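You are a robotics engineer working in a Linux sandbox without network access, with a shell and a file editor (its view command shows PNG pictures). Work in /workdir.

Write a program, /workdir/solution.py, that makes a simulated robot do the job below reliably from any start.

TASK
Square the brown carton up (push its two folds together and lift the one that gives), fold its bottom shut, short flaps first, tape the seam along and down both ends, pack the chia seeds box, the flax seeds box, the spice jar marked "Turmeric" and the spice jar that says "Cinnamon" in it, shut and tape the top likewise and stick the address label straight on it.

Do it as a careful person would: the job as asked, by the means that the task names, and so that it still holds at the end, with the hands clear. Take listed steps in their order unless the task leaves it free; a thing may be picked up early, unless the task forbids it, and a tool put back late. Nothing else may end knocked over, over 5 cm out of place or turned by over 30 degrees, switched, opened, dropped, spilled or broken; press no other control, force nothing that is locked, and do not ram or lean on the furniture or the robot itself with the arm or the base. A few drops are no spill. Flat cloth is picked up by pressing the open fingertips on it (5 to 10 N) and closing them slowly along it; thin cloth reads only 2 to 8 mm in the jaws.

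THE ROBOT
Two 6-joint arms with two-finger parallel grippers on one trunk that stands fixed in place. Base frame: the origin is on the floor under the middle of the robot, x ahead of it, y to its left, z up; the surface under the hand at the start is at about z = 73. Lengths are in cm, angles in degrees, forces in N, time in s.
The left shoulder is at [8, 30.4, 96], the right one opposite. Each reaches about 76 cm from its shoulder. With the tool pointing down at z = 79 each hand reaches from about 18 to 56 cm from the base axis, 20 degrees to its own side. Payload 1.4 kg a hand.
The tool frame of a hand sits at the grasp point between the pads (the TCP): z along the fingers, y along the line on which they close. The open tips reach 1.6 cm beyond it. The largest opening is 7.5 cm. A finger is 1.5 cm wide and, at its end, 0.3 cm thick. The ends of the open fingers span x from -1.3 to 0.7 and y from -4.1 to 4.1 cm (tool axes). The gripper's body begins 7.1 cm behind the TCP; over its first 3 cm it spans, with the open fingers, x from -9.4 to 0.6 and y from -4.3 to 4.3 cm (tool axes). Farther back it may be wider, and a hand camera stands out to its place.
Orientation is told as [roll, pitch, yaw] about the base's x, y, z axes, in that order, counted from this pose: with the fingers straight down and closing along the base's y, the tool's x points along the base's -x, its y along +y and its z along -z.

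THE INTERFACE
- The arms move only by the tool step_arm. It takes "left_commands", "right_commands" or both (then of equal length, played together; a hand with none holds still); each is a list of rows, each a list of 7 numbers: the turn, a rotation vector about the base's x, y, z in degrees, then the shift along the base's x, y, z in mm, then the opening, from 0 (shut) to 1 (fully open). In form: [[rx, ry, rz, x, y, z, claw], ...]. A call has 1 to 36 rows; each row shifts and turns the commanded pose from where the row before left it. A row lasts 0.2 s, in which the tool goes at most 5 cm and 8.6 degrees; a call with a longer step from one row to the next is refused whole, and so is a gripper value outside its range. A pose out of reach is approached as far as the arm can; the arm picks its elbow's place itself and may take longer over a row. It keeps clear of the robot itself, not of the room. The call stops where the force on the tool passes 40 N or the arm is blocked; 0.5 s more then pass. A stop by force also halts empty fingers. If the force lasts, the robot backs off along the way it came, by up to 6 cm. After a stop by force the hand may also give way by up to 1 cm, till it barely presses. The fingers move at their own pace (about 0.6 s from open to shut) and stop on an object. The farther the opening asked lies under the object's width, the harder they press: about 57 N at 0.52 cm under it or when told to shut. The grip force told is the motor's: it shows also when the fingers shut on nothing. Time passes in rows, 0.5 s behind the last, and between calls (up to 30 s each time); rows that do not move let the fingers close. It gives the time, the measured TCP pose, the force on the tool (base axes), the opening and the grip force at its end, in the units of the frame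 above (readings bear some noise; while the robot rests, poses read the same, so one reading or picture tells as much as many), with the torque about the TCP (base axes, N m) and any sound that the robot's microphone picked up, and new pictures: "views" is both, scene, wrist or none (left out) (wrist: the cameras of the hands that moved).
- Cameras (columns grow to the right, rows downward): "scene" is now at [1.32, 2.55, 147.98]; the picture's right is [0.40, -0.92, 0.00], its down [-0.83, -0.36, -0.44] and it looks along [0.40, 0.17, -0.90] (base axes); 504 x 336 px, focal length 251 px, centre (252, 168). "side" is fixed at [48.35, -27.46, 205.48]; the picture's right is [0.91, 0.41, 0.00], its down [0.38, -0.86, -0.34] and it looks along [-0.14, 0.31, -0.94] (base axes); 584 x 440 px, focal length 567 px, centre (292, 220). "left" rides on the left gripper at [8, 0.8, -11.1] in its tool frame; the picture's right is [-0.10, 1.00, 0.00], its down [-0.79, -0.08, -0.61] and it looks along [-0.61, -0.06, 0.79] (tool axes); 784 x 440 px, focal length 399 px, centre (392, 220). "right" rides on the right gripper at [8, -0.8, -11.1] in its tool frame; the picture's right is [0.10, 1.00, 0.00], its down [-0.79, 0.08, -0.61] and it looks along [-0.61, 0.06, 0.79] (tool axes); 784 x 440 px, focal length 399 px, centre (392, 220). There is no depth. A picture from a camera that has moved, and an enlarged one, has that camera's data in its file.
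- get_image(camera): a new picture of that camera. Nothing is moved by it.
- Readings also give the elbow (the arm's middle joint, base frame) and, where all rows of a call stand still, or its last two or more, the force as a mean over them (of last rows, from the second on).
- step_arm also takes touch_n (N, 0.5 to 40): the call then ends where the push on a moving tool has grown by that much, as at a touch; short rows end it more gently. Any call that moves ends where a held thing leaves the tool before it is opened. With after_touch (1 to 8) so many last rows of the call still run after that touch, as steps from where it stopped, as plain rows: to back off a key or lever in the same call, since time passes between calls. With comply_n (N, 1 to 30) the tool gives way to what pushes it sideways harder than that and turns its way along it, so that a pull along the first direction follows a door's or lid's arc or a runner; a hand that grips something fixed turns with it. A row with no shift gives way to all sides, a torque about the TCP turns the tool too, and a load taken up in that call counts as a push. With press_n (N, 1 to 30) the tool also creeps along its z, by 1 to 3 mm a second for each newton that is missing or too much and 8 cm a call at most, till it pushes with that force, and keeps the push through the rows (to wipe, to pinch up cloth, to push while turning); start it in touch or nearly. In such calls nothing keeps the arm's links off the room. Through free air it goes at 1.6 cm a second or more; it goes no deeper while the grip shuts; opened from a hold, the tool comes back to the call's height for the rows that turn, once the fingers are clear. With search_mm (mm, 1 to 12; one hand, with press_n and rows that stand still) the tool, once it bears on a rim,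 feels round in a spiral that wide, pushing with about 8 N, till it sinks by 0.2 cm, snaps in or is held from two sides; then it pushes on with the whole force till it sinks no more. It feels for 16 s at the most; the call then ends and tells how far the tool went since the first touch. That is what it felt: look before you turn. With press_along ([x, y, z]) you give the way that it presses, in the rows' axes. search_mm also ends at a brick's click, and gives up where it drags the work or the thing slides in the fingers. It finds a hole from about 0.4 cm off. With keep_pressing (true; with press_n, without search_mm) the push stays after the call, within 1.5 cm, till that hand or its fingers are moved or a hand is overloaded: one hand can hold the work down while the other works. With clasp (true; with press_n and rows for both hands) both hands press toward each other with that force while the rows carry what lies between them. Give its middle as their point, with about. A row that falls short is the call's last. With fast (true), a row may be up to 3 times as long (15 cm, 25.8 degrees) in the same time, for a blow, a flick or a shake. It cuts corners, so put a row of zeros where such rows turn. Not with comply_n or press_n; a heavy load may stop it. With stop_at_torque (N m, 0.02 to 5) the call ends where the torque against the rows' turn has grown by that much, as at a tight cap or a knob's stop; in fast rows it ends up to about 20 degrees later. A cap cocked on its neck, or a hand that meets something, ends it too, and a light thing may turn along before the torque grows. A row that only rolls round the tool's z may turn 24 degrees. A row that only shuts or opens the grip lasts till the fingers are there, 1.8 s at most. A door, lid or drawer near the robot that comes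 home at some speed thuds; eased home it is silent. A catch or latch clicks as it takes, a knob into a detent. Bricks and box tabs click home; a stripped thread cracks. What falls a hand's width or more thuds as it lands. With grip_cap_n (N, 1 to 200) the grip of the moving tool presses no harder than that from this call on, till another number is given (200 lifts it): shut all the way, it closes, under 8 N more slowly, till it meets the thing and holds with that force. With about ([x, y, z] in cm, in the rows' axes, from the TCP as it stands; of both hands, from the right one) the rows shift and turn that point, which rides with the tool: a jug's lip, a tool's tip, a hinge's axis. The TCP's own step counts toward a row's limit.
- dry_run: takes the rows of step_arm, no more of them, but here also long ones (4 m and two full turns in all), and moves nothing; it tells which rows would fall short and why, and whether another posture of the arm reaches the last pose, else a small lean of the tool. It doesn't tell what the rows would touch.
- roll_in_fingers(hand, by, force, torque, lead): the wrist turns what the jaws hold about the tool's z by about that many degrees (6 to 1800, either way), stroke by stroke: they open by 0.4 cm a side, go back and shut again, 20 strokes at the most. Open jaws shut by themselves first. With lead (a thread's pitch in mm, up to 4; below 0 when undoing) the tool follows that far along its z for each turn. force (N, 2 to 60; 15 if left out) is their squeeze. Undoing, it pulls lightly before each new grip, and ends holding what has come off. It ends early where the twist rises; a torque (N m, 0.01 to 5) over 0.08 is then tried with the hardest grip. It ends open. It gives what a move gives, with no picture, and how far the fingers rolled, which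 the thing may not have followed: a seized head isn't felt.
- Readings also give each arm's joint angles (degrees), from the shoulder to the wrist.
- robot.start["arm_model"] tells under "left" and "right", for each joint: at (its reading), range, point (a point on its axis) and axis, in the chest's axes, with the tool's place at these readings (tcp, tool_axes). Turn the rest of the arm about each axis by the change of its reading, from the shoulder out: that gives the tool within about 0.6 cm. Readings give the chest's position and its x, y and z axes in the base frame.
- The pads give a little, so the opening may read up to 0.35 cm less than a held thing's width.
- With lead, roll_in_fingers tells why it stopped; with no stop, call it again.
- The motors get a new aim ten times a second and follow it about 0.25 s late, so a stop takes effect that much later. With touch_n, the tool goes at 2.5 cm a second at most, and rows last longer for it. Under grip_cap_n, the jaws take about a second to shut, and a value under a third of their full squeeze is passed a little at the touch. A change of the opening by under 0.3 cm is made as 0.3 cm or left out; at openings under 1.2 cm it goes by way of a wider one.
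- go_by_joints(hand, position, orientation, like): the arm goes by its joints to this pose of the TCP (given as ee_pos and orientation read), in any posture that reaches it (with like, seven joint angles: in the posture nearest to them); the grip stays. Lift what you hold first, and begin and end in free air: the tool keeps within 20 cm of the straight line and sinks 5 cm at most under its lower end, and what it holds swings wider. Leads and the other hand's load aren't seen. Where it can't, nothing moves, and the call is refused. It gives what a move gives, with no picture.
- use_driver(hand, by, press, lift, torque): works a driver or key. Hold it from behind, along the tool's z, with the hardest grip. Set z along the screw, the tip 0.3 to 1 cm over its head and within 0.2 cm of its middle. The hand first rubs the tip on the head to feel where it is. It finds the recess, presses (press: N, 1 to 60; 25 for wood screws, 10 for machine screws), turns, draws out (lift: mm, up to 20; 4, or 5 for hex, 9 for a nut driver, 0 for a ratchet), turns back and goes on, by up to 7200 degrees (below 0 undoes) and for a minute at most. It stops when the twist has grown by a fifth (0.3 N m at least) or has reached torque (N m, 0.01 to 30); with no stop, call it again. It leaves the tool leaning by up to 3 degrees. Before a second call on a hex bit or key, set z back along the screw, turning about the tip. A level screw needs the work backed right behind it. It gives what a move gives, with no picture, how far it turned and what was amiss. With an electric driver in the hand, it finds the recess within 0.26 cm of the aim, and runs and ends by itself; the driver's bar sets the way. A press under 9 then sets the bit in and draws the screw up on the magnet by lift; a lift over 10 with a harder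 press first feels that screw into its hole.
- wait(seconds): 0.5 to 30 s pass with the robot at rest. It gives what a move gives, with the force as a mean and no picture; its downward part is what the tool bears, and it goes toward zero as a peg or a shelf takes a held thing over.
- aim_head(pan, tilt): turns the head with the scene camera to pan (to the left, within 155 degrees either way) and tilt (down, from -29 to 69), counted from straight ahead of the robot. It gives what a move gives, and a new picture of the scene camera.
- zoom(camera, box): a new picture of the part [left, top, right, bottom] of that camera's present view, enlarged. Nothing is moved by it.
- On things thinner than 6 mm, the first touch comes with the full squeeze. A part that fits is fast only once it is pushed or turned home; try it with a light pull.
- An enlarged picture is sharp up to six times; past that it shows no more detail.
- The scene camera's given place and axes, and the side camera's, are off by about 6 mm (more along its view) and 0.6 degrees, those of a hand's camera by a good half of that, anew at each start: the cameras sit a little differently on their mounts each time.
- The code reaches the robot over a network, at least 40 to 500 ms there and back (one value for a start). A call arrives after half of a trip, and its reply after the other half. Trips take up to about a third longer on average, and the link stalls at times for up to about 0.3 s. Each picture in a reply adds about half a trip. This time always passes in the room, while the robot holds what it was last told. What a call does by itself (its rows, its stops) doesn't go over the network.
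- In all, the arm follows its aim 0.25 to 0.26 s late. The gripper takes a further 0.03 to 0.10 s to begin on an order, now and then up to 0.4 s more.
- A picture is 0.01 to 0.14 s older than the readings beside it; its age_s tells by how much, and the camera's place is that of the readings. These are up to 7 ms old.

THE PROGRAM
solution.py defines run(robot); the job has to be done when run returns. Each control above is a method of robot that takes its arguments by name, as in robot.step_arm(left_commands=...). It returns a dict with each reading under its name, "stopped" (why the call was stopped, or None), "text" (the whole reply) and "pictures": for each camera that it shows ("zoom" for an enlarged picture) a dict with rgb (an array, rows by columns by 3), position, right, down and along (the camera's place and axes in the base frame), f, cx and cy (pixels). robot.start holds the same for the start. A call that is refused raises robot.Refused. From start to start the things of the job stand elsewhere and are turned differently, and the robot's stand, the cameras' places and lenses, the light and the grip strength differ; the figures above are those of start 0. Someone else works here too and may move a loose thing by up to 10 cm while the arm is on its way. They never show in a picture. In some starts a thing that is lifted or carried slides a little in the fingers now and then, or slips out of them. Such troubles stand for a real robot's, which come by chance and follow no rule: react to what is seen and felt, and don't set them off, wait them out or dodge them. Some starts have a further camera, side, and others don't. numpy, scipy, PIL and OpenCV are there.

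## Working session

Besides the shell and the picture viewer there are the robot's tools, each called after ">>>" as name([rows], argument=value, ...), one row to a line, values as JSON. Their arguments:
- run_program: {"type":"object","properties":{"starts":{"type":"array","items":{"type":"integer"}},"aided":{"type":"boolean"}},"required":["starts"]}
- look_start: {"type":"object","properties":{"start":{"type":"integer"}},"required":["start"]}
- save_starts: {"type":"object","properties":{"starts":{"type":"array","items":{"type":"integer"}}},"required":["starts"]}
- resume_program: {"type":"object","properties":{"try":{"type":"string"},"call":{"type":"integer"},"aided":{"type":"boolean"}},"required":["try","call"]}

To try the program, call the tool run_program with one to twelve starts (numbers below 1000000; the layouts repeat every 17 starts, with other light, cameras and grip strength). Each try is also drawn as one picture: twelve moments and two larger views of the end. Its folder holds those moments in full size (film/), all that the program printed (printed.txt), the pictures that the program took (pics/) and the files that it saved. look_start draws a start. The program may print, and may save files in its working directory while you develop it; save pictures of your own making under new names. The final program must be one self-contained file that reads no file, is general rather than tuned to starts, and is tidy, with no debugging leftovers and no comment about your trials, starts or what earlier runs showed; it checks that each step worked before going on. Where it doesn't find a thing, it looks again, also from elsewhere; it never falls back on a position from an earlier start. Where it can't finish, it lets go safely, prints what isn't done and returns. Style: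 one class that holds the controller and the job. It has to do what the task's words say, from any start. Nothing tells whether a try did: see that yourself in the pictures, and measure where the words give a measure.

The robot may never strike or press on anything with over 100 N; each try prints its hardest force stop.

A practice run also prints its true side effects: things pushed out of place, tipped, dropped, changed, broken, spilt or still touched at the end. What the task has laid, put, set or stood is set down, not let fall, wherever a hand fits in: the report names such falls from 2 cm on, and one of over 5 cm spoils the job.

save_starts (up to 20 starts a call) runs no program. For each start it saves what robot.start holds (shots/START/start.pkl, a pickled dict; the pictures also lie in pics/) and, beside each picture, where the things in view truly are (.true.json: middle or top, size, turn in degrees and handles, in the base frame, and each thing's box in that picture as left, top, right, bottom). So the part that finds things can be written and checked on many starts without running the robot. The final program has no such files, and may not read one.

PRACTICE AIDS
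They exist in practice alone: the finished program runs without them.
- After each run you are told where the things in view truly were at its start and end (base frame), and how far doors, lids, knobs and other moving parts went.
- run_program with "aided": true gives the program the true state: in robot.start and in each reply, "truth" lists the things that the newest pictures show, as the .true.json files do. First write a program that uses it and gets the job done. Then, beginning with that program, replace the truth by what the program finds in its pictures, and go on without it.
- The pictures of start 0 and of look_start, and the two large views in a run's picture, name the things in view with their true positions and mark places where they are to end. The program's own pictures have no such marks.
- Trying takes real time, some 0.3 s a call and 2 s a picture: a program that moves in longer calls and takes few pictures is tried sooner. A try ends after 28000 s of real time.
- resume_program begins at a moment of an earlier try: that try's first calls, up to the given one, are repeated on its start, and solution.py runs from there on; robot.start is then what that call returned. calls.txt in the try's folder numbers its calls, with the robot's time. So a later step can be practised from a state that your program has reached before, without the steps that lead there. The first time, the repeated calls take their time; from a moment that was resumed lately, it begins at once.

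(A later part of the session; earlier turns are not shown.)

View /workdir/view/a.png

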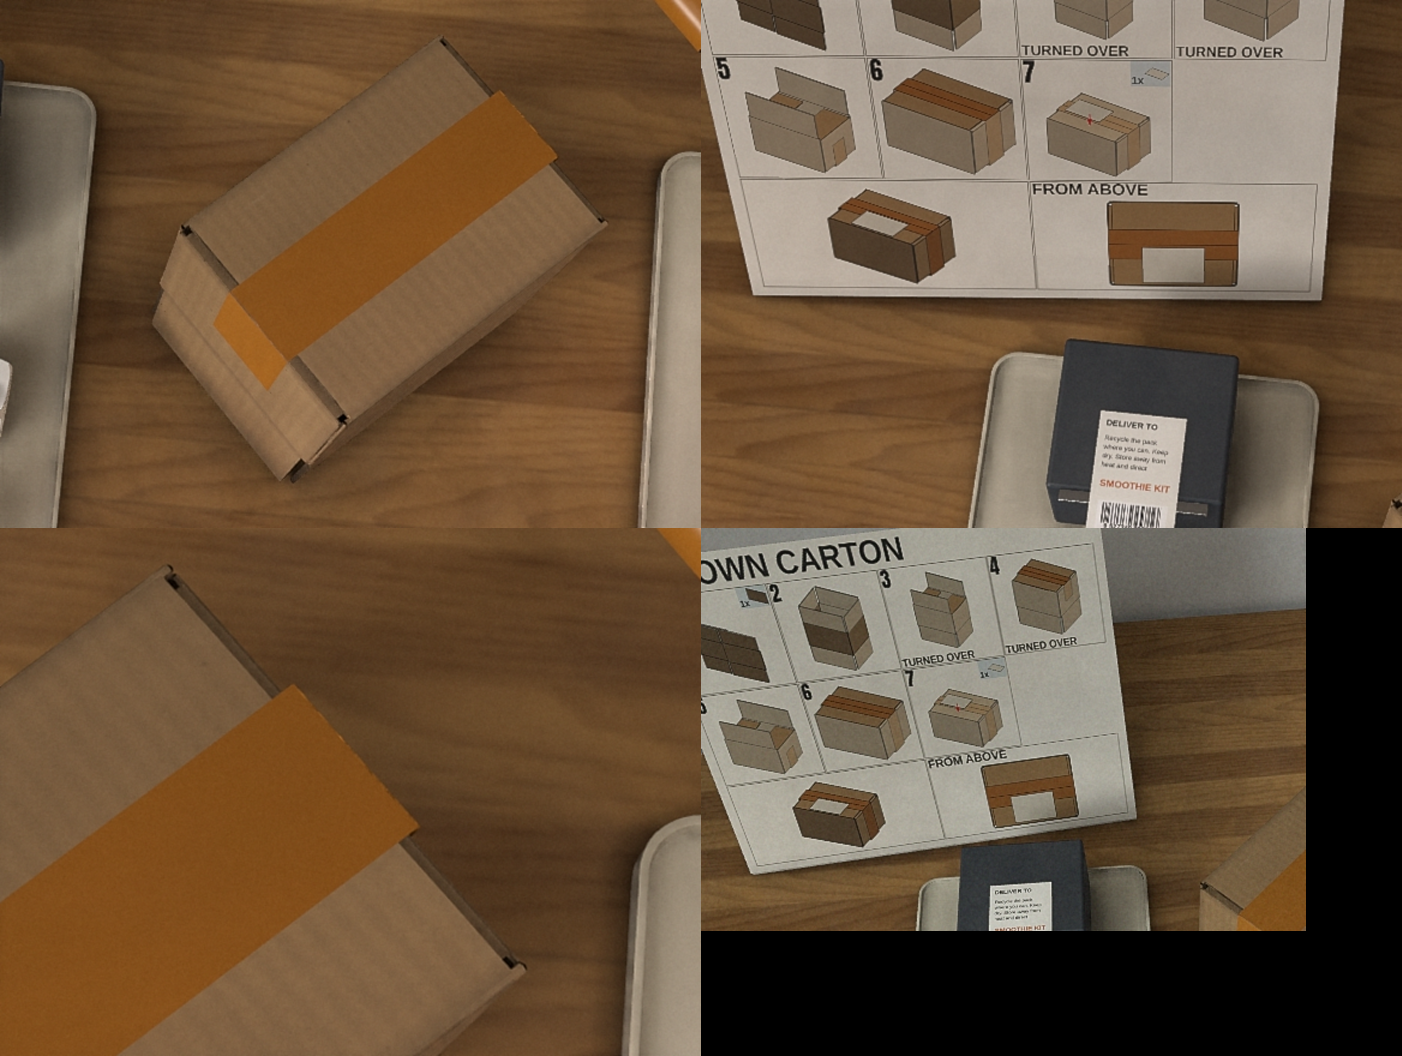

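```bash
cd /workdir; cat src/b_vision.py src/e_calibrate.py; python3 - <<'E'
from S import *
for s in range(17):
    T=truth(s)
    g=lambda n:' '.join('(%.0f,%.0f,%.0f)'%(*t['centre'][:2],t.get('yaw',0)) for t in T.get(n,[]))
    print(s,'tray',g('parcel parts tray'),'chia',g('chia seeds box'),'flax',g('flax seeds box'),'jars',g('spice jar'),'label',g('address label'),'gun',g('red tape gun'))
E
```

```text
# ---------------------------------------------------------------- fitting shapes to pictures

def tones(rgb):
    """Lightness, blueness and greenness; the last two hardly change with the strength of the light."""
    mix = np.array([[1 / 3, -1, -.5], [1 / 3, 0, 1], [1 / 3, 1, -.5]], np.float32)
    return np.log(rgb.astype(np.float32) + 8) @ mix


def edge_field(picture, blur):
    """How clearly an edge runs through each pixel, as a vector that points at twice the angle of its normal."""
    fields = picture.setdefault('fields', {})
    blur = max(.8, 2 ** (round(2 * math.log2(blur)) / 2))
    if blur not in fields:
        step = max(1, int(blur / 1.3))
        height, width = np.array(picture['rgb'].shape[:2]) // step
        image = tones(cv2.resize(picture['rgb'][:height * step, :width * step], (width, height),
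                                 interpolation=cv2.INTER_AREA))
        image = cv2.GaussianBlur(image, (0, 0), blur / step) * np.float32((1, 2.5, 2))
        gx, gy = (cv2.Sobel(image, -1, *order) * math.hypot(blur, 1) / step / 3.2 for order in ((1, 0), (0, 1)))
        tensor = np.stack([(gx * gx - gy * gy).sum(-1), 2 * (gx * gy).sum(-1), (gx * gx + gy * gy).sum(-1)], -1)
        tensor = cv2.GaussianBlur(tensor, (0, 0), .7)
        energy = tensor[..., 2]
        ridge = energy / (cv2.dilate(energy, np.ones((3, 3))) + 1e-9)
        fields[blur] = tensor[..., :2] * (ridge / (energy + .16**2))[..., None], step
    return fields[blur]


def box_edges(solid):
    points = corners(solid)
    return points[[(a, a | bit) for bit in (1, 2, 4) for a in range(8) if not a & bit], :]


def ring_edges(frame, centre, radius, count=24):
    angles = np.linspace(0, 360, count + 1)
    points = apply(frame, centre + radius * (1.004 * np.outer(cos(angles), X) + np.outer(sin(angles), Y)))
    return np.stack([points[:-1], points[1:]], 1)


def hidden(eye, points, solids, balls=None):
    """Which points lie behind boxes or balls."""
    result = np.zeros(len(points), bool)
    for frame, half in solids:
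        start, way = (eye - frame[:3, 3]) @ frame[:3, :3], (points - eye) @ frame[:3, :3] + 1e-9
        ends = (np.array([-1, 1])[:, None, None] * np.maximum(half - .04, .001) - start) / way
        enter, leave = ends.min(0).max(-1), ends.max(0).min(-1)
        result |= (enter < leave) & (enter < .999) & (leave > 0)
    if balls is not None:
        offsets = balls[0] - eye
        along = (unit(points - eye) @ offsets.T).clip(0, np.linalg.norm(points - eye, axis=1)[:, None])
        reached = eye + unit(points - eye)[:, None] * along[..., None]
        result |= (np.linalg.norm(reached - balls[0], axis=-1) < balls[1]).any(1)
    return result


def edge_points(picture, model, values, blur):
    """Points along the visible edges of a model, as a function of its values, and how well points fit those edges."""
    edges, solids = model(values)
    counts = np.ceil(np.linalg.norm(edges[:, 1] - edges[:, 0], axis=1) / max(.5, 1.5 * blur)).astype(int)
    which = np.repeat(np.arange(len(edges)), counts)
    share = np.concatenate([(np.arange(count) + .5) / count for count in counts])[:, None]
    points, direction = edges[which, 0] * (1 - share) + edges[which, 1] * share, unit(edges[which, 1] - edges[which, 0])
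    depth = (points - picture['position']) @ picture['along']
    pixels = project(picture, points)
    tangent = (project(picture, points + .1 * direction) - pixels) * 10 * depth[:, None] / picture['f']
    seen = ((depth > 3) & (pixels > 2).all(1) & (pixels < np.array(picture['rgb'].shape[1::-1]) - 3).all(1)
            & ~hidden(picture['position'], points, solids + picture.get('solids', []), picture.get('balls')))
    weights = np.linalg.norm(tangent[seen], axis=1).clip(0, 1)
    tangent = unit(tangent[seen])
    normal = np.stack([tangent[:, 1]**2 - tangent[:, 0]**2, -2 * tangent[:, 0] * tangent[:, 1]], -1)
    field, step = edge_field(picture, blur * picture['f'] / max(3, np.median(depth)))

    def points_at(other_values):
        lines = model(other_values)[0][which[seen]]
        return lines[:, 0] * (1 - share[seen]) + lines[:, 1] * share[seen]

    def score(moved_pixels):
        if not seen.any():
            return np.zeros(len(moved_pixels))
        return (sample(field, (moved_pixels + .5) / step - .5) * normal).sum(-1).clip(-.1, 1) @ weights

    return points_at, score, weights.sum()


def edge_scorer(picture, model, values, spread, blur):
    """A function that tells for many small changes of a model's values how well its edges fit, and its highest score."""
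    points_at, score, weight = edge_points(picture, model, values, blur)
    pixels = project(picture, points_at(values))
    slopes = np.stack([project(picture, points_at(values + .02 * change)) - pixels for change in np.diag(spread)]) / .02
    return lambda changes: score(pixels + np.tensordot(changes, slopes, 1)), weight


def scan(picture, model, values, offsets):
    """How well a model's edges fit when it is shifted by each of many offsets."""
    points_at, score, weight = edge_points(picture, model, values, .35)
    return score(project(picture, points_at(values).astype(np.float32) + offsets[:, None])) / (weight + 10)


def fit_model(pictures, model, guess, spread, blurs=(.7, .35, .18, .08), pull=.01):
    """Moves a model's values, each within about its spread, until its edges lie on those of the pictures.

    The model turns values into edges and the boxes that hide them. Returns the values and a score up to 1.
    """
    random = np.random.default_rng(0)
    guess, spread = np.array(guess, float), np.array(spread, float)
    values, reach, quality = guess, .8, 0
    for blur in blurs:
        scorers = [edge_scorer(picture, model, values, spread, blur) for picture in pictures]
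        total = sum(weight for _, weight in scorers) + 10
        best, scatter = np.zeros(len(guess)), np.full(len(guess), reach)
        for count in (900, 300, 300, 200, 200, 200):
            trials = random.normal(size=(count, len(guess))) * scatter
            alone = np.eye(len(guess))[random.integers(len(guess), size=count // 3)]
            trials[:count // 3] = alone * random.normal(size=alone.shape) * reach
            trials[0] = 0
            trials += best
            scores = sum(score(trials) for score, _ in scorers) / total
            order = np.argsort(pull * ((trials + (values - guess) / spread)**2).sum(1) - scores)[:12]
            best, quality = trials[order[0]], scores[order[0]]
            scatter = np.minimum(trials[order].std(0) + .1 * scatter, .8 * scatter)
        values, reach = values + best * spread, reach * .45
    return values, quality


def fit_best(pictures, model, guesses, spread, keep=3, blurs=(.7, .35, .18, .08)):
    """Fits from many guesses roughly, and from the best of those finely."""
    rough = sorted((fit_model(pictures, model, guess, spread, blurs[:2]) for guess in guesses), key=lambda f: -f[1])
    return max((fit_model(pictures, model, values, np.array(spread) / 3, blurs[1:]) for values, _ in rough[:keep]),
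               key=lambda fit: fit[1])


def table_grid(low, high, pitch, height):
    return np.stack(np.meshgrid(np.arange(low[0], high[0], pitch), np.arange(low[1], high[1], pitch), height,
                                indexing='ij'), -1)[:, :, 0]


def top_view(picture, points):
    """The tones that a picture shows at a grid of points; NaN where it does not show them."""
    depth = (points - picture['position']) @ picture['along']
    pixels = np.where(depth[..., None] > 1, project(picture, points), -9).clip(-9, 9999)
    size = (points[1, 0, 0] - points[0, 0, 0]) * picture['f'] / np.median(abs(depth))
    image = tones(sample(cv2.GaussianBlur(picture['rgb'], (0, 0), max(.3, .4 * size)), pixels))
    free = np.ones(picture['rgb'].shape[:2], np.float32)
    for centre, radius in zip(*picture.get('balls', ((), ()))):
        distance = (centre - picture['position']) @ picture['along']
        if distance > radius + 1:
            cv2.circle(free, project(picture, centre).astype(int).tolist(), int(radius * picture['f'] / distance), 0, -1)
    image[sample(free, pixels) < .99] = np.nan
    return image


def grain(image):
    """The fine pattern of a top view with its contrast evened out; 0 where nothing is known."""
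    known = np.isfinite(image[..., 0]).astype(np.float32)
    light = np.nan_to_num(image[..., 0] + image[..., 1])
    fine, coarse = (cv2.GaussianBlur(light, (0, 0), s) / (cv2.GaussianBlur(known, (0, 0), s) + 1e-6) for s in (.9, 4.5))
    return np.tanh((fine - coarse) / .05) * cv2.erode(known, np.ones((3, 3)))


def match_patches(pattern, reference, half, reach):
    """For patches of a pattern: their row and column, their shift in the reference, and how firmly it is fixed."""
    matches = []
    margin = half + reach
    for i, j in zip(*grid(*(range(margin, size - margin, half) for size in pattern.shape))):
        patch = pattern[i - half:i + half + 1, j - half:j + half + 1]
        window = reference[i - margin:i + margin + 1, j - margin:j + margin + 1]
        if (patch != 0).mean() < .6 or (window != 0).mean() < .6:
            continue
        fit = cv2.matchTemplate(window, patch, cv2.TM_CCOEFF_NORMED)
        u, v = np.unravel_index(fit.argmax(), fit.shape)
        if fit[u, v] > .35 and 0 < min(u, v) and max(u, v) < 2 * reach:
            peak = fit[u - 1:u + 2, v - 1:v + 2].astype(float)
            mixed = (peak[0, 2] + peak[2, 0] - peak[0, 0] - peak[2, 2]) / 4
            bend = np.array([[-np.diff(peak[:, 1], 2)[0], mixed], [mixed, -np.diff(peak[1], 2)[0]]])
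            strengths, axes = np.linalg.eigh(bend)
            if strengths[0] > .002:
                rise = np.array([peak[2, 1] - peak[0, 1], peak[1, 2] - peak[1, 0]]) / 2
                offset = np.array([u, v]) - reach + np.linalg.solve(bend, rise).clip(-1, 1)
                matches.append((i, j, offset, np.sqrt(np.minimum(strengths / .1, 1))[:, None] * axes.T))
    return matches


def best_places(evidence, points, size, count, against=2.5, yaws=range(0, 180, 5)):
    """Where (x, y, yaw) a rectangle covers more of the evidence than a band around it does."""
    pitch = points[1, 0, 0] - points[0, 0, 0]
    reach = int((np.hypot(*size) / 2 + against) / pitch) + 1
    u, v = np.mgrid[-reach:reach + 1, -reach:reach + 1] * pitch
    scores = []
    for yaw in yaws:
        beyond = np.maximum(abs(u * cos(yaw) + v * sin(yaw)) - size[0] / 2, abs(v * cos(yaw) - u * sin(yaw)) - size[1] / 2)
        inside, band = beyond < 0, (beyond >= 0) & (beyond < against)
        kernel = inside / inside.sum() - band / band.sum()
        scores.append(cv2.filter2D(np.nan_to_num(evidence).astype(np.float32), -1, kernel.astype(np.float32)))
    scores, places = np.array(scores), []
    for _ in range(count):
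        k, i, j = np.unravel_index(scores.argmax(), scores.shape)
        places.append(np.array([*points[i, j, :2], yaws[k]]))
        scores[:, np.linalg.norm(points - points[i, j], axis=-1) < .8 * min(size)] = -9
    return places



    def touch_table(self, hand):
        """The joint angles read while the shut fingertips rest on the table, at two bare spots."""
        spots = np.column_stack(grid(np.arange(max(self.table_edge + 3, 28), 58, 1.), np.arange(-40, 5, 1.), [TABLE]))
        room = np.min([box_distance(spots, solid) for solid in self.obstacles(['table', 'robot', 'room'])], 0)
        spots, touches = spots[room > 1.5], []
        for wish in (30, -18 + 8 * SIDE[hand]), (50, -18 + 8 * SIDE[hand]):
            near = spots[np.linalg.norm(spots[:, :2] - wish, axis=1).argsort()[:120:4]]
            index, roll, lean = grid(np.arange(len(near)), np.arange(0, 360, 45), [0, 20, 35])
            out = unit(near[index] * (1, 1, 0) - (6, 30 * SIDE[hand], 0))
            grips = tool(out * sin(lean)[:, None] - np.outer(cos(lean), Z), out, near[index]) @ turn(Z, roll)
            above, down = self.choose('touch the table', hand, shift([4 * Z, 0 * Z]) @ grips[:, None], self.obstacles(['table']),
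                                      index / 30 + lean / 30, opening=0, tips=4)
            self.travel(hand, above, 0, hold=0)
            self.move(hand, shift(Z) @ down, pushing(shift(-.4 * Z) @ down, -2 * Z), step=.6, hold=2)
            self.note('touch', self.fingertip(hand))
            touches.append((hand, inverse(hand, self.read_pose(hand))[0]))
            self.move(hand, above, hold=0)
        self.park(hand)
        return touches

    def calibrate(self, reference, views, touches=()):
        """Finds the errors of the head camera and of both arms from the table's pattern in all their pictures."""
        per_arm = [1, 1.5, 1.5, 3, 2, 5, .08, .12, .4, .3, 1.2, .6, .5, .6, 1, 0, .45, .45, .45, .35, .35, .35]
        spread = np.array([.7, .7, 1.2, .6, .6, .6] + 2 * per_arm)
        angles = {hand: inverse(hand, np.array([view['read'] for view in views if view['hand'] == hand]))[0]
                  for hand in SIDE}
        mounts = np.array([np.linalg.inv(view['read']) @ camera_pose(view) for view in views])

        def slip(values, about):
            return shift(values[:3] + about) @ pose(spin(values[3:6])) @ shift(-np.array(about))

        def unpack(values):
            values = values * spread
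            return slip(values, (0, 0, 0)), {
                hand: (part[:10], slip(part[10:], (6, 30 * SIDE[hand], 92)), slip(part[16:], (8, 0, -11)))
                for hand, part in zip(SIDE, values[6:].reshape(2, -1))}

        def cameras(values):
            head_error, arms = unpack(values)
            hands = [base @ forward(hand, angles[hand] + self.joint_error(hand, angles[hand], errors))[0] @ mount
                     for hand, (errors, base, mount) in arms.items()]
            return seen_from(reference, camera_pose(reference) @ head_error), np.concatenate(hands) @ mounts

        def lowest_point(values, hand, read):
            errors, base, _ = unpack(values)[1][hand]
            frame = base @ forward(hand, read + self.joint_error(hand, read, errors))[0]
            return corners(box(frame, (-.7, -.3, 0), (.6, .3, TIP)))[:, 2].min() - TABLE

        def misfit(values, tolerance):
            head, eyes = cameras(values)
            way = (eyes[which, :3, :3] @ directions[..., None])[..., 0]
            spots = eyes[which, :3, 3] + way * ((heights - eyes[which, 2, 3]) / way[:, 2])[:, None]
            apart = (firmness @ (spots - on_level(head, targets, heights))[:, :2, None])[..., 0] / pitch
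            return np.r_[(apart / (1 + (apart**2).sum(1, keepdims=True) / tolerance**2)**.38).ravel(), values * 1.5,
                         [60 * lowest_point(values, *touch) for touch in touches]]

        values = np.zeros(len(spread))
        for pitch, half, reach in ((.35, 17, 20), (.25, 16, 9), (.14, 18, 6), (.11, 20, 4)):
            head, eyes = cameras(values)
            points = table_grid((12, -62), (82, 26), pitch, TABLE)
            for panel in carton_panels(self.carton).values():
                over = box_distance(points * (1, 1, 0) + panel[0][2, 3] * Z, panel) < .4
                points[over, 2] = np.maximum(points[over, 2], panel[0][2, 3] + BOARD / 2)
            image = top_view(head, points)
            if pitch < .2:
                raised = abs(self.paleness(image) - .1) > .55
                image[cv2.dilate(raised.astype(np.uint8), np.ones((7, 7))) > 0] = np.nan
            pattern, found = grain(image), []
            for k, view in enumerate(views):
                centres, radii = hand_balls(FULL_OPENING)
                picture = dict(seen_from(view, eyes[k]),
                               balls=(apply(eyes[k] @ np.linalg.inv(mounts[k]), centres), radii * 1.2 + .6))
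                image = top_view(picture, points)
                image[np.linalg.norm(points - picture['position'], axis=-1) > 50] = np.nan
                found += [(k, (points[i, j] - eyes[k, :3, 3]) @ eyes[k, :3, :3], points[i, j, 2],
                           project(head, points[i, j] + np.r_[offset * pitch, 0]), firm)
                          for i, j, offset, firm in match_patches(grain(image), pattern, half, reach)]
            if len(found) < 60:
                raise Trouble('the hand cameras show too little of the table')
            which, directions, heights, targets, firmness = map(np.array, zip(*found))
            for tolerance in (8, 2) if reach > 15 else (1,):
                values = least_squares(misfit, values, args=(tolerance,), ftol=1e-4, max_nfev=25).x
        left_over = np.linalg.norm(misfit(values, 99)[:2 * len(which)].reshape(-1, 2), axis=1) * pitch
        if any(np.median(left_over[(which < len(angles['left'])) == left]) > .15 for left in (True, False)):
            raise Trouble('the pictures of head and hands do not agree')
        self.note('cal', np.median(left_over), values[:6] * spread[:6], np.array([lowest_point(values, *touch) for touch in touches]))
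        self.head_error, arms = unpack(values)
        for hand in SIDE:
            self.errors[hand], self.base_error[hand], self.mount_error[hand] = arms[hand]
            self.aim[hand] = self.hand_pose(hand), np.zeros(6)

    def paleness(self, image):
        """0 for the table's wood, about .35 for the carton and 1 for the trays."""
        return (image[..., 1] - self.wood[1]) / .57
0 tray  chia (36,39,-134) flax (28,32,-143) jars (30,45,-128) (22,38,-146) label (38,28,-138) gun 
1 tray  chia (47,17,97) flax (47,27,88) jars (56,17,103) (55,28,85) label (37,21,93) gun 
2 tray (36,22,17) chia (32,17,21) flax (43,20,12) jars (35,9,27) (45,12,9) label (34,28,17) gun 
3 tray (48,12,-80) chia (43,17,-76) flax (45,6,-85) jars (35,15,-70) (37,5,-88) label (54,14,-80) gun 
4 tray  chia (52,26,-93) flax (51,15,-102) jars (44,27,-87) (43,16,-105) label (62,19,-97) gun 
5 tray (41,10,-91) chia (37,15,-87) flax (37,5,-96) jars (28,15,-81) (28,5,-99) label (47,10,-91) gun 
6 tray  chia (46,26,-154) flax (36,21,-163) jars (42,33,-148) (33,29,-166) label (45,14,-158) gun 
7 tray  chia (34,18,-86) flax (34,8,-95) jars (26,18,-80) (26,8,-98) label (44,13,-90) gun 
8 tray  chia (36,9,-81) flax (37,-2,-90) jars (27,8,-75) (28,-2,-93) label (46,5,-85) gun 
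9 tray (39,16,0) chia (34,12,4) flax (45,12,-5) jars (34,3,10) (45,3,-8) label (39,22,0) gun 
10 tray  chia (41,14,-85) flax (41,4,-94) jars (33,14,-79) (33,3,-97) label (51,9,-89) gun 
11 tray (45,25,-141) chia (46,32,-137) flax (38,25,-146) jars (41,38,-131) (32,31,-149) label (48,20,-141) gun 
12 tray  chia (40,28,-20) flax (50,24,-29) jars (37,20,-14) (47,16,-32) label (49,35,-24) gun 
13 tray  chia (56,39,-172) flax (45,38,179) jars (55,47,-166) (44,47,176) label (51,28,-176) gun 
14 tray  chia (42,12,-93) flax (41,2,-102) jars (34,13,-87) (32,3,-105) label (51,6,-97) gun 
15 tray  chia (51,9,46) flax (59,16,37) jars (57,3,52) (64,10,34) label (48,20,42) gun 
16 tray  chia (38,24,-19) flax (48,20,-28) jars (35,16,-13) (44,12,-31) label (47,31,-23) gun 
```

```bash
cd /workdir
python3 - <<'E'
p='src/j_tape.py'; s=open(p).read()
s+='''
    def roll_tape(self, path, backing=None, **options):
        """Leads the roller along a path, against the left hand's hold if given. Returns whether tape was heard to run."""
        ways = {'right': self.roller_way(path)}
        if backing is not None:
            along = carton_top(self.carton)[:3, 0]
            ways['left'] = [pushing(backing, -16 * Z - .7 * row[3] * along) for row in path]
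        self.heard = ''
        self.follow(ways, **{'step': .6, 'hold': 2, **options})
        self.note('roll', self.roller_place(), self.heard)
        return 'rip' in self.heard

    def tape_seam(self):
        """Runs tape up the right end wall, along the seam and down the left end wall, and cuts it there."""
        end = LENGTH / 2 + BOARD + ROLLER_RADIUS
        on, low = ROLLER_RADIUS, -5.3
        up = [(end + 2, low, 5, 0, 0), (end, low, 5, 0, 0), (end, low, 5, -5, 0), (end, -.4, 5, -5, 0)]
        over = [(end, -.4, 5, 0, 0), (end + .7, -.4, 5, 0, 0), (end + .7, 2, 5, 0, 0), (end - 2.2, 2, 5, 0, 0),
                (end - 2.2, on, 5, 0, 0), (end - 2.2, on, 5, 0, -6), (1, on, 0, 0, -6)]
        along = [(-4, on, -20, 0, -6), (-7, on, -45, 0, -6), (-8.3, on, -58, 0, -5)]
        down = [(-8.5, 1.3, -58, 0, 0), (-end - .5, 1.3, -58, 0, 0), (-end - .6, -1.2, -58, 0, 0),
                (-end, -1.2, -58, 0, 0), (-end, -1.2, -58, 5, 0), (-end, low, -58, 5, 0)]
        cut = [(-end, low, tilt, 5, 0) for tilt in (-38, -31, -24, -17)]
        self.travel('right', self.roller_way([(end + 5.5, -3, 5, 0, 0)])[0][0], hold=3)
        self.measure_gun()
        self.hold_long_flaps(self.gun_sweep(self.roller_way(up + over)))
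        self.roll_tape(up[:1], step=1.5)
        self.roll_tape(up[1:3], hold=3)
        stuck = self.roll_tape(up[3:])
        self.roll_tape(over[:5], step=.8)
        stuck &= self.roll_tape(over[5:])
        backing = self.hold_edge(self.gun_sweep(self.roller_way(over[-1:] + along + down + cut[:1])))
        stuck &= self.roll_tape(along, backing)
        self.roll_tape(down[:3], backing)
        self.roll_tape(down[3:5], backing, hold=3)
        stuck &= self.roll_tape(down[5:], backing)
        for row in cut:
            self.roll_tape([row], backing)
            if 'snap' in self.heard:
                break
        self.roll_tape([(*row[:3], 0, 0), (-end - 3, low + 1, row[2], 0, 0), (-end - 3, 4, row[2], 0, 0)], backing, step=1.5, hold=0)
        self.move('left', backing, shift(4 * Z) @ backing, hold=0)
        self.park('left')
        return stuck
'''
open(p,'w').write(s)
p='src/b_models.py'
p='src/b_models.py' if 'ROLL, ROLLER =' in open('src/b_models.py').read() else 'src/a_geometry.py'
s=open(p).read()
s=s.replace("ROLL, ROLLER = np.array([3.7, .7, 0]), np.array([14.2, -5.22, 0])","ROLL, ROLLER, ROLLER_RADIUS = np.array([3.7, .7, 0]), np.array([14.2, -5.22, 0]), 1.05")
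open(p,'w').write(s)
p='src/h_carry.py'; s=open(p).read()
s=s.replace('''        self.carton['frame'] = shift(.3 * Z) @ frames[-1]
''','''        opposite = [FAR, RIGHT, NEAR, LEFT]
        self.carton = {'frame': shift(.3 * Z) @ frames[-1] @ turn(X, 180), 'skew': 90,
                       'upper': self.carton['lower'][opposite], 'lower': self.carton['upper'][opposite]}
''')
open(p,'w').write(s)
E
cat > src/k_pack.py <<'E'

    # ------------------------------------------------------------ packing

    def hand_picture(self, hand):
        """A picture from a hand's camera that knows where it was truly taken and what hides things in it."""
        picture = self.call('get_image', camera=hand)['pictures'][hand]
        frame = self.hand_pose(hand)
        centres, radii = hand_balls(self.width(hand))
        eye = frame @ self.mount_error[hand] @ np.linalg.inv(self.read_pose(hand)) @ camera_pose(picture)
        return dict(seen_from(picture, eye), balls=(apply(frame, centres[:30]), radii[:30] + .25))

    def goods_grips(self, name):
        """Poses of the hand in the frame of one of the goods, the openings to come with, and how awkward each is."""
        jar = THINGS[name][2] is jar_model
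        heading, lean = grid([0] if jar else [0, 90], [-30, -20, -10, 0, 10, 20, 30, 40])
        along = -np.outer(sin(lean), X) - np.outer(cos(lean), Z)
        grips = turn(Z, heading) @ tool(along, X, (GOODS_HEIGHT - 1.2) * Z + .9 * along)
        return grips, np.where(jar, 6.2, np.where(heading, 7.4, 5.8)), heading / 300 + abs(lean - 10) / 100

    def packing_ways(self, name, grip, gap):
        """The best way to stand one of the goods in a corner of the carton with this grip, and how good it is."""
        jar = THINGS[name][2] is jar_model
        half = np.array([JAR_RADIUS] * 2 if jar else PACKET_SIZE) / (1 if jar else 2)
        heading, side, end, in_x, in_y, tilt = grid(np.arange(0, 360, 15), [1, -1], [1, -1], [.9, 1.8, 2.8], [.8, 1.4], [0, 15, 30])
        extent = half + 0 * heading[:, None] if jar else abs(np.outer(cos(heading), half)) + abs(np.outer(sin(heading), half[::-1]))
        spots = (np.array([LENGTH, WIDTH]) / 2 - extent - np.column_stack([in_x, in_y])) * np.column_stack([end, side])
        floor = carton_top(self.carton) @ shift(-HEIGHT * Z)
        places = floor @ standing(*spots.T, heading, 0)
        inwards = np.cross(unit((floor[:3, 3] - (6, 30, 0)) * (1, 1, 0)), Z)
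        lifts, shares = np.array([HEIGHT + FLAP + .8, 13, 9, 5, 2.5, 0]), np.array([1, .65, .25, 0, 0, 0])
        ways = shift(np.outer(lifts, Z) + places[:, None, :3, 3]) @ turn(inwards, np.outer(tilt, shares)) \
            @ pose(places[:, None, :3, :3]) @ grip
        around = self.obstacles(['table', name] + [('lower', wall) for wall in range(4)])
        self.load['left'] = goods_load(jar, grip)
        rating = self.rate('left', ways, around, opening=gap - 1.2)
        self.load['left'] = None
        cost = (extent.prod(1) / half.prod() - 1) / 2 + in_x / 12 + in_y / 6 + tilt / 200
        index = np.argmax(np.minimum(rating, .55) - cost / 3)
        return min(rating[index], .55) - cost[index] / 3, rating[index], ways[index], places[index]

    def plan_packing(self, name):
        """Chooses how to take one of the goods and where to stand it in the carton."""
        jar = THINGS[name][2] is jar_model
        x, y, yaw = np.r_[self.things[name], 0][:3]
        frames = standing(x, y, yaw + np.arange(0, 360, 15 if jar else 180), TRAY_FLOOR)
        plans = []
        for grip, gap, cost in zip(*self.goods_grips(name)):
            takes = shift(np.outer([9, 4.6, 0], Z)) @ (frames @ grip)[:, None]
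            rating = self.rate('left', takes, self.obstacles([name]), opening=gap)
            if rating.max() > -.15:
                take = takes[np.argmax(rating - abs(self.solve('left', takes[:, -1])[0][:, 5]) / 500)]
                worth, fit, way, place = self.packing_ways(name, grip, gap)
                plans.append((min(rating.max(), fit), worth - cost / 3, grip, gap, take, way, place))
        rating, worth = np.array([plan[:2] for plan in plans] or [(-1, 0)]).T
        index = self.best('pack the ' + name, rating, rating - worth)
        self.note(name, rating[index], worth[index], plans[index][2][:3, 2], apply(np.linalg.inv(self.carton['frame']), plans[index][-1][:3, 3])[:2], yaw_of(plans[index][-1]) - yaw_of(self.carton['frame']))
        return plans[index][2:]

    def pack(self, name):
        """Takes one of the goods from the tray and stands it in the carton."""
        jar = THINGS[name][2] is jar_model
        grip, gap, take, way, place = self.plan_packing(name)
        self.travel('left', take[1], gap, hold=2)
        take = shift(self.check_thing(name)) @ take
        self.move('left', take[2], step=1, hold=2)
        self.grip('left', 0, hold=7, grip_cap_n=20 if jar else 10)
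        self.note('width', self.width('left'), self.fingertip('left') - apply(take[2], TIP * Z))
        self.load['left'], self.solids[name] = goods_load(jar, grip), []
        self.move('left', take[0], step=1.2, hold=0)
        self.travel('left', way[0], hold=1)
        self.move('left', *way[1:-1], step=1.2, hold=2)
        self.move('left', shift(-.3 * Z) @ way[-1], step=.6, hold=2)
        self.note('down', self.fingertip('left') - apply(way[-1], TIP * Z))
        self.load['left'], self.solids[name] = None, [goods_solid(jar, place)]
        self.move('left', way[-1], opening=gap - 1, hold=3)
        self.move('left', *way[-2:0:-1], hold=0)

    def check_thing(self, name):
        """Looks at a thing from the left hand above it. Returns how far it is from where it was thought to be."""
        picture = self.hand_picture('left')
        picture['solids'] = [solid for other in THINGS if other != name for solid in self.solids[other]]
        known = self.things[name]
        values, quality = fit_model([picture], THINGS[name][2], known, (.6, .6, 4)[:len(known)], (.4, .2, .1, .05))
        self.note('check', values - known, quality)
        return np.r_[(values - known)[:2], 0]
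E
python3 - <<'E'
p='/workdir/src/b_models.py'; s=open(p).read()
s=s.replace('''def feeder_model(values):''','''def goods_solid(jar, frame):
    return slab(frame, (4.1, 4.1) if jar else PACKET_SIZE, GOODS_HEIGHT)


def goods_load(jar, grip):
    """What a hand has to know of a jar or packet that it holds."""
    if jar:
        balls = np.array([(0, 0, z, JAR_RADIUS) for z in (.8, 3, 5.2)])
    else:
        balls = np.array([(2.1 * x, 1.1 * y, z, .8) for x in (1, -1) for y in (1, -1) for z in (.5, 3.7, 6.8)])
    frame = np.linalg.inv(grip)
    return {'frame': frame, 'weight': 1., 'centre': apply(frame, 3.5 * Z),
            'balls': np.column_stack([apply(frame, balls[:, :3]), balls[:, 3]])}


def feeder_model(values):''')
open(p,'w').write(s)
E
cat >> dev/mockmore.py <<'E'
Mock.check_thing = lambda s, n: np.zeros(3)
Mock.measure_gun = lambda s: 1
E
cat > dev/m1.py <<'E'
def run(robot):
    b = Dev(robot); b.verbose = True
    b.stand(max(40, b.table_edge + 9), -14, -90, lower=(90, 90, 90, 90))
    for n in list(THINGS)[1:]: b.pack(n)
E
time python3 tools/mock3.py dev/m1.py 5 | cut -c1-250
```

```text
   chia seeds box 0.17 -0.07 [-0.17  0.   -0.98] [-3.74 -2.53] 255.00
   width 0.00 [0. 0. 0.]
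   down [ 0.11 -0.16  0.08]
   flax seeds box -0.05 -0.42 [-0.64  0.   -0.77] [3.74 1.93] 255.00
   width 0.00 [ 0.  0. -0.]
   down [ 0.3  -0.34  0.38]
5 TROUBLE found no way to pack the turmeric jar ['pack', 'plan_packing', 'best', 'best']
real	0m10.332s
user	0m9.417s
sys	0m1.049s
```

```bash
cd /workdir; cat > /tmp/scan3.py <<'E'
import sys; sys.path.insert(0,'/workdir'); sys.argv=['x']
exec(open('tools/mock3.py').read().split("if __name__")[0])
from multiprocessing import Pool
def one(a):
    x,y,yaw,up=a
    b=Mock(4); b.stand(x,y,yaw,upper=up,lower=(90,)*4)
    floor=carton_top(b.carton)@shift(-HEIGHT*Z); inwards=np.cross(unit((floor[:3,3]-(6,30,0))*(1,1,0)),Z)
    E=[-5.5,-3.5,3.5,5.5]; N=[3,0,-3]; best=np.full((3,4),-9.); arg={}
    e,n,heading,tilt=grid(E,N,np.arange(0,360,15),[0,20,35])
    places=floor@standing(e,n,heading,0)
    lifts,shares=np.array([HEIGHT+FLAP+.8,13,9,5,2.5,0]),np.array([1,.65,.25,0,0,0])
    for grip,lean in zip(b.goods_grips('turmeric jar')[0],[-30,-20,-10,0,10,20,30,40]):
        ways=shift(np.outer(lifts,Z)+places[:,None,:3,3])@turn(inwards,np.outer(tilt,shares))@pose(places[:,None,:3,:3])@grip
        r=b.rate('left',ways,b.obstacles(['table']+[('lower',w) for w in range(4)]),opening=5)
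        for i,nn in enumerate(N):
            for j,ee in enumerate(E):
                m=np.flatnonzero((e==ee)&(n==nn)); k=m[r[m].argmax()]
                if r[k]>best[i,j]: best[i,j]=r[k]; arg[i,j]=(lean,heading[k],tilt[k])
    return str(a)+'\n'+'\n'.join(' '.join('%5.2f %-14s'%(best[i,j],'%d,%d,%d'%arg[i,j]) for j in range(4)) for i in range(3))
J=[(40,-14,-90,(0,0,0,0)),(34,-12,-90,(0,0,0,0)),(40,-14,-50,(0,0,0,0)),(40,-14,-130,(0,0,0,0)),(40,-14,-90,(0,0,-35,0)),(40,-14,-90,(-35,0,0,0)),(40,-14,-90,(-30,-30,-30,-30)),(40,-14,-50,(0,-35,0,-35))]
print('\n'.join(Pool(2).map(one,J)))
E
time python3 /tmp/scan3.py
```

```text
(40, -14, -90, (0, 0, 0, 0))
-0.66 0,330,20       -0.40 30,270,20      -0.47 40,240,0       -0.62 -30,345,20    
 0.15 10,180,20       1.00 20,180,20       0.17 40,270,20      -0.57 40,240,0      
-0.56 0,165,20        0.20 10,255,20       0.06 -20,330,20     -0.07 -30,330,20    
(34, -12, -90, (0, 0, 0, 0))
-0.08 0,135,20        0.20 10,105,20      -0.40 30,270,20      -0.53 -10,90,20     
 1.00 0,180,20        1.00 20,180,0        0.17 40,270,0       -0.52 30,180,0      
-0.08 0,225,20        0.20 10,255,20       0.07 20,270,20       0.06 -20,330,20    
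(40, -14, -50, (0, 0, 0, 0))
-0.59 20,225,0       -0.51 10,105,20      -0.93 -30,300,20     -0.54 30,180,20     
 1.00 10,180,20       1.00 20,180,20      -0.38 40,225,20      -0.57 40,225,20     
-0.52 -20,45,35      -0.51 30,90,20       -0.47 40,120,20      -0.62 40,165,0      
(40, -14, -130, (0, 0, 0, 0))
-0.35 -30,150,20     -0.40 30,270,20      -0.40 30,270,20      -0.57 -30,15,20     
-0.51 -30,30,35       0.17 30,270,0        0.17 40,270,0       -0.61 -20,15,20     
-0.54 -10,135,20      0.07 20,270,20       0.07 20,270,20      -0.57 0,15,20       
(40, -14, -90, (0, 0, -35, 0))
-0.50 20,180,20      -0.04 20,255,20      -0.36 30,240,20      -0.33 40,210,20     
 0.15 10,180,20       1.00 20,180,20       0.17 40,270,20      -0.57 40,240,0      
-0.56 0,165,20        0.20 10,255,20       0.06 -20,330,20     -0.07 -30,330,20    
(40, -14, -90, (-35, 0, 0, 0))
-0.27 -10,120,20     -0.22 -10,105,20     -0.53 40,255,20      -0.62 -30,345,20    
 0.16 10,165,20       1.00 20,180,20       0.10 40,255,20      -0.57 40,240,0      
-0.27 10,210,20       0.39 10,240,20       0.13 -20,330,20     -0.07 -30,330,20    
(40, -14, -90, (-30, -30, -30, -30))
-0.22 30,195,0        0.19 40,240,0       -0.19 30,210,20       0.01 40,210,20     
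 1.00 20,180,20       1.00 20,180,20      -0.01 30,255,20      -0.06 30,195,20     
 0.11 10,225,20       1.00 20,270,20       0.15 -20,330,20     -0.07 -30,330,20    
(40, -14, -50, (0, -35, 0, -35))
-0.20 10,120,20      -0.33 40,240,0       -0.93 -30,300,20     -0.54 30,180,20     
 1.00 20,180,20       1.00 20,180,20      -0.24 30,195,20      -0.38 40,135,20     
-0.20 10,240,20      -0.33 40,120,0       -0.47 40,120,20      -0.62 40,165,0      
real	0m5.132s
user	0m8.424s
sys	0m0.788s
```

```bash
cd /workdir; python3 - <<'E'
p='src/k_pack.py'; s=open(p).read()
a=s.index("    def goods_grips"); b=s.index("    def pack(self")
s=s[:a]+'''    def packing_ways(self, name):
        """Ways to take one of the goods and to stand it in the carton: the grip, both rows of poses and its place."""
        jar = name in JARS
        x, y, yaw = np.r_[self.things[name], 0][:3]
        frames = standing(x, y, yaw + np.arange(0, 360, 15 if jar else 180), TRAY_FLOOR)
        heading, inset, tilt = grid([-90, -100, -110] if jar else [-90], [0, .3], [0, 20, 35])
        along, across = PLACES[name]
        places = carton_top(self.carton) @ standing(along - np.sign(along) * inset, across, heading, -HEIGHT)
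        outwards = np.cross(unit((places[0, :3, 3] - (6, 30, 0)) * (1, 1, 0)), Z)
        lifts, shares = np.array([HEIGHT + FLAP + 1.2, 13, 9, 5, 2.5, 0]), np.array([1, .65, .25, 0, 0, 0])
        lowered = (shift(np.outer(lifts, Z) + places[:, None, :3, 3]) @ turn(outwards, np.outer(tilt, shares))
                   @ pose(places[:, None, :3, :3]))
        in_carton = self.obstacles(['table', name] + [('lower', wall) for wall in range(4)])
        plans, ratings, costs = [], [], []
        for lean, offset in zip(*grid(np.arange(0, 41, 5), [0] if jar else [1, 1.6])):
            fingers = -sin(lean) * X - cos(lean) * Z
            grip = tool(fingers, X, offset * X + (GOODS_HEIGHT - 1) * Z + .9 * fingers)
            takes = shift(np.outer([9, 4.4, 0], Z)) @ (frames @ grip)[:, None]
            taking = self.rate('left', takes, self.obstacles([name]), opening=6.2)
            self.load['left'] = goods_load(jar, grip)
            standing_it = self.rate('left', lowered @ grip, in_carton, opening=4.8)
            self.load['left'] = None
            first = np.argmax(taking - abs(self.solve('left', takes[:, -1])[0][:, 5]) / 500)
            last = np.argmax(standing_it - tilt / 500 - inset / 2)
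            plans.append((grip, takes[first], lowered[last] @ grip, places[last]))
            ratings.append(min(taking[first], standing_it[last]))
            costs.append(abs(lean - 15) / 200 + offset / 10)
        index = self.best('pack the ' + name, np.array(ratings), np.array(costs))
        self.note(name, np.array(ratings), index)
        return plans[index]

'''+s[b:]
s=s.replace('''        jar = THINGS[name][2] is jar_model
        grip, gap, take, way, place = self.plan_packing(name)
        self.travel('left', take[1], gap, hold=2)''','''        jar = name in JARS
        grip, take, way, place = self.packing_ways(name)
        self.travel('left', take[1], 6.2, hold=2)''').replace("opening=gap - 1, hold=3","opening=4.8, hold=3")
open(p,'w').write(s)
p='src/b_models.py'; s=open(p).read()
s=s.rstrip('\n')+'''
# Where each of the goods is to stand in the carton, along and across it.
PLACES = {'chia seeds box': (2.8, 2.5), 'flax seeds box': (-2.8, 2.5), 'turmeric jar': (2.8, -3.3), 'cinnamon jar': (-2.8, -3.3)}
JARS = 'turmeric jar', 'cinnamon jar'


'''
open(p,'w').write(s)
E
tail -c 300 src/b_models.py | od -c | tail -3; head -c 100 src/b_vision.py; time python3 tools/mock3.py dev/m1.py 5 | cut -c1-250;  time python3 tools/mock3.py dev/m1.py 0 1 2 3 4 6 7 8 9 10 11 12 13 | cut -c1-250
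```

```text
0000420   e   r   i   c       j   a   r   '   ,       '   c   i   n   n
0000440   a   m   o   n       j   a   r   '  \n  \n  \n
0000454
# ---------------------------------------------------------------- fitting shapes to pictures

def t   chia seeds box [-9.37 -8.99 -8.08 -7.71 -6.79 -6.44 -5.5  -5.16 -4.21 -3.89 -2.93 -2.62 -1.66 -1.37 -0.4  -0.13  0.01  0.22] 17
   width 0.00 [-0.  0.  0.]
   down [ 0.3  -0.27  0.34]
   flax seeds box [-5.56 -5.15 -4.19 -3.8  -2.81 -2.43 -1.42 -1.06 -0.76 -0.86 -0.46 -0.07  0.26  0.36  0.13  0.36  0.01  0.22] 13
   width 0.00 [-0. -0.  0.]
   down [ 0.29 -0.25  0.22]
5 TROUBLE found no way to pack the turmeric jar ['pack', 'packing_ways', 'best', 'best']
0 TROUBLE found no way to pack the flax seeds box ['pack', 'packing_ways', 'best', 'best']
1 TROUBLE found no way to pack the turmeric jar ['pack', 'packing_ways', 'best', 'best']
2 TROUBLE found no way to pack the turmeric jar ['pack', 'packing_ways', 'best', 'best']
3 TROUBLE found no way to pack the turmeric jar ['pack', 'packing_ways', 'best', 'best']
4 TROUBLE found no way to pack the turmeric jar ['pack', 'packing_ways', 'best', 'best']
6 TROUBLE found no way to pack the turmeric jar ['pack', 'packing_ways', 'best', 'best']
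7 TROUBLE found no way to pack the turmeric jar ['pack', 'packing_ways', 'best', 'best']
8 TROUBLE found no way to pack the turmeric jar ['pack', 'packing_ways', 'best', 'best']
9 TROUBLE found no way to pack the turmeric jar ['pack', 'packing_ways', 'best', 'best']
10 TROUBLE found no way to pack the turmeric jar ['pack', 'packing_ways', 'best', 'best']
11 TROUBLE found no way to pack the turmeric jar ['pack', 'packing_ways', 'best', 'best']
12 TROUBLE found no way to pack the turmeric jar ['pack', 'packing_ways', 'best', 'best']
13 TROUBLE found no way to pack the turmeric jar ['pack', 'packing_ways', 'best', 'best']
real	0m1.325s
user	0m1.453s
sys	0m0.068s

real	0m8.410s
user	0m8.388s
sys	0m0.212s
```

```bash
cd /workdir; cat > /tmp/scan4.py <<'E'
import sys; sys.path.insert(0,'/workdir'); sys.argv=['x']
exec(open('tools/mock3.py').read().split("if __name__")[0])
from multiprocessing import Pool
def one(a):
    x,y,yaw=a
    b=Mock(4); b.stand(x,y,yaw,lower=(90,)*4); out=[]
    for name,(along,across) in PLACES.items():
        jar=name in JARS
        heading, inset, tilt,dn = grid([-90, -100, -110] if jar else [-90], [0, .3], [0, 12, 24, 36],[0,.3])
        places = carton_top(b.carton) @ standing(along - np.sign(along) * inset, across+dn*(1 if jar else -1), heading, -HEIGHT)
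        outwards = np.cross(unit((places[0, :3, 3] - (6, 30, 0)) * (1, 1, 0)), Z)
        lifts, shares = np.array([HEIGHT + FLAP + 1.2, 13, 9, 5, 2.5, 0]), np.array([1, .8, .55, .3, .15, 0])
        lowered = (shift(np.outer(lifts, Z) + places[:, None, :3, 3]+6.5*Z) @ turn(outwards, np.outer(tilt, shares)) @shift(-6.5*Z)@ pose(places[:, None, :3, :3]))
        obs=b.obstacles(['table', 'trays',name] + [('lower', wall) for wall in range(4)]); R=[]
        for lean, offset in zip(*grid(np.arange(0, 41, 5), [0] if jar else [1, 1.6])):
            fingers = -sin(lean) * X - cos(lean) * Z
            grip = tool(fingers, X, offset * X + (GOODS_HEIGHT - 1) * Z + .9 * fingers)
            b.load['left'] = goods_load(jar, grip)
            r=b.rate('left', lowered @ grip, obs, opening=4.8); R.append((r.max(),lean,tilt[r.argmax()]))
        out.append('%5.1f/%2d/%2d'%max(R)); b.solids[name]=[goods_solid(jar,places[0])]
    return str(a)+' r=%.0f '%np.hypot(x-6,y-30)+' '.join(out)
J=[(x,y,yaw) for yaw in (-90,-115,-140) for x,y in ((30,-12),(35,-8),(35,-12),(40,-10),(40,-14))]
print('\n'.join(Pool(2).map(one,J)))
for s in range(14):
    b=Mock(s); u,v=grid(np.linspace(-1,1,7),np.linspace(-1,1,7)); rim=np.column_stack([9.4*u,6.9*v,0*u]); o=[]
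    for yaw in (-90,-115,-140):
        P=np.column_stack(grid(np.arange(24,50,.5),np.arange(-22,10,.5),[yaw])); ok=(b.floor_room(P,rim)>1.5)&(apply(standing(*P.T),rim)[...,0].min(1)>b.table_edge+1.5)
        r=np.hypot(P[:,0]-6,P[:,1]-30)+99*~ok; o.append('%s r=%.0f'%(P[r.argmin(),:2],r.min()))
    print(s,'edge',b.table_edge,*o)
E
time python3 /tmp/scan4.py
```

```text
(30, -12, -90) r=48   0.3/30/12   0.3/30/ 0   0.6/ 5/12   0.3/ 5/12
(35, -8, -90) r=48   0.6/35/ 0   0.4/30/ 0   0.5/10/12   0.3/ 5/12
(35, -12, -90) r=51   0.6/35/12   0.4/30/ 0   0.4/10/24   0.3/ 5/12
(40, -10, -90) r=52   0.6/35/12   0.4/30/ 0   0.4/15/12   0.3/ 5/12
(40, -14, -90) r=56   0.6/35/12   0.4/30/12  -0.4/20/24   0.3/10/24
(30, -12, -115) r=48   0.3/30/ 0   0.4/30/ 0   0.5/10/12   0.3/ 5/12
(35, -8, -115) r=48   0.6/35/ 0   0.4/30/ 0   0.5/15/ 0   0.3/ 5/12
(35, -12, -115) r=51   0.6/35/ 0   0.4/30/ 0   0.5/10/12   0.3/ 5/12
(40, -10, -115) r=52   0.6/35/ 0   0.4/30/ 0   0.4/10/12   0.3/ 5/12
(40, -14, -115) r=56   0.4/35/12   0.4/30/12   0.2/15/24   0.3/15/12
(30, -12, -140) r=48   0.6/35/ 0   0.4/30/ 0   0.5/15/ 0   0.3/ 5/12
(35, -8, -140) r=48   0.6/35/ 0   0.4/30/ 0   0.5/15/ 0   0.3/ 5/12
(35, -12, -140) r=51   0.6/35/ 0   0.4/30/ 0   0.4/10/12   0.3/ 5/12
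(40, -10, -140) r=52   0.6/35/ 0   0.4/30/ 0   0.4/10/12   0.3/10/12
(40, -14, -140) r=56   0.6/35/ 0   0.4/35/ 0   0.4/15/12   0.3/15/12
0 edge 18.5 [27.   2.5] r=35 [30.5  2.5] r=37 [32.  -0.5] r=40
1 edge 22.5 [31.  -1.5] r=40 [34.5 -3.5] r=44 [36. -3.] r=45
2 edge 18.5 [27. -8.] r=43 [ 30.5 -10. ] r=47 [32.5 -8. ] r=46
3 edge 28.0 [ 36.5 -13.5] r=53 [ 40. -15.] r=56 [ 41.5 -13.5] r=56
4 edge 32.5 [41. -1.] r=47 [44.5 -2.5] r=50 [46. -3.] r=52
5 edge 18.5 [ 27. -14.] r=49 [ 30.5 -15.5] r=52 [ 32.  -15.5] r=52
6 edge 21.0 [ 29.5 -12.5] r=49 [ 33.  -11.5] r=50 [ 35. -14.] r=53
7 edge 19.0 [27.5 -9.5] r=45 [ 31. -11.] r=48 [ 32.5 -11. ] r=49
8 edge 19.5 [ 28. -20.] r=55 [ 31.5 -21.5] r=57 [ 33. -21.] r=58
9 edge 23.5 [ 32. -13.] r=50 [ 35.5 -15. ] r=54 [ 37. -15.] r=55
10 edge 22.0 [ 30.5 -16. ] r=52 [ 34. -18.] r=56 [ 35.5 -17.5] r=56
11 edge 23.0 [31.5  0.5] r=39 [35. -4.] r=45 [36.5 -2.5] r=45
12 edge 23.0 [31.5  3. ] r=37 [35.   3.5] r=39 [36.5  1. ] r=42
13 edge 28.0 [36.5  6. ] r=39 [40.   5.5] r=42 [41.5  4. ] r=44
real	0m11.010s
user	0m16.783s
sys	0m1.720s
```

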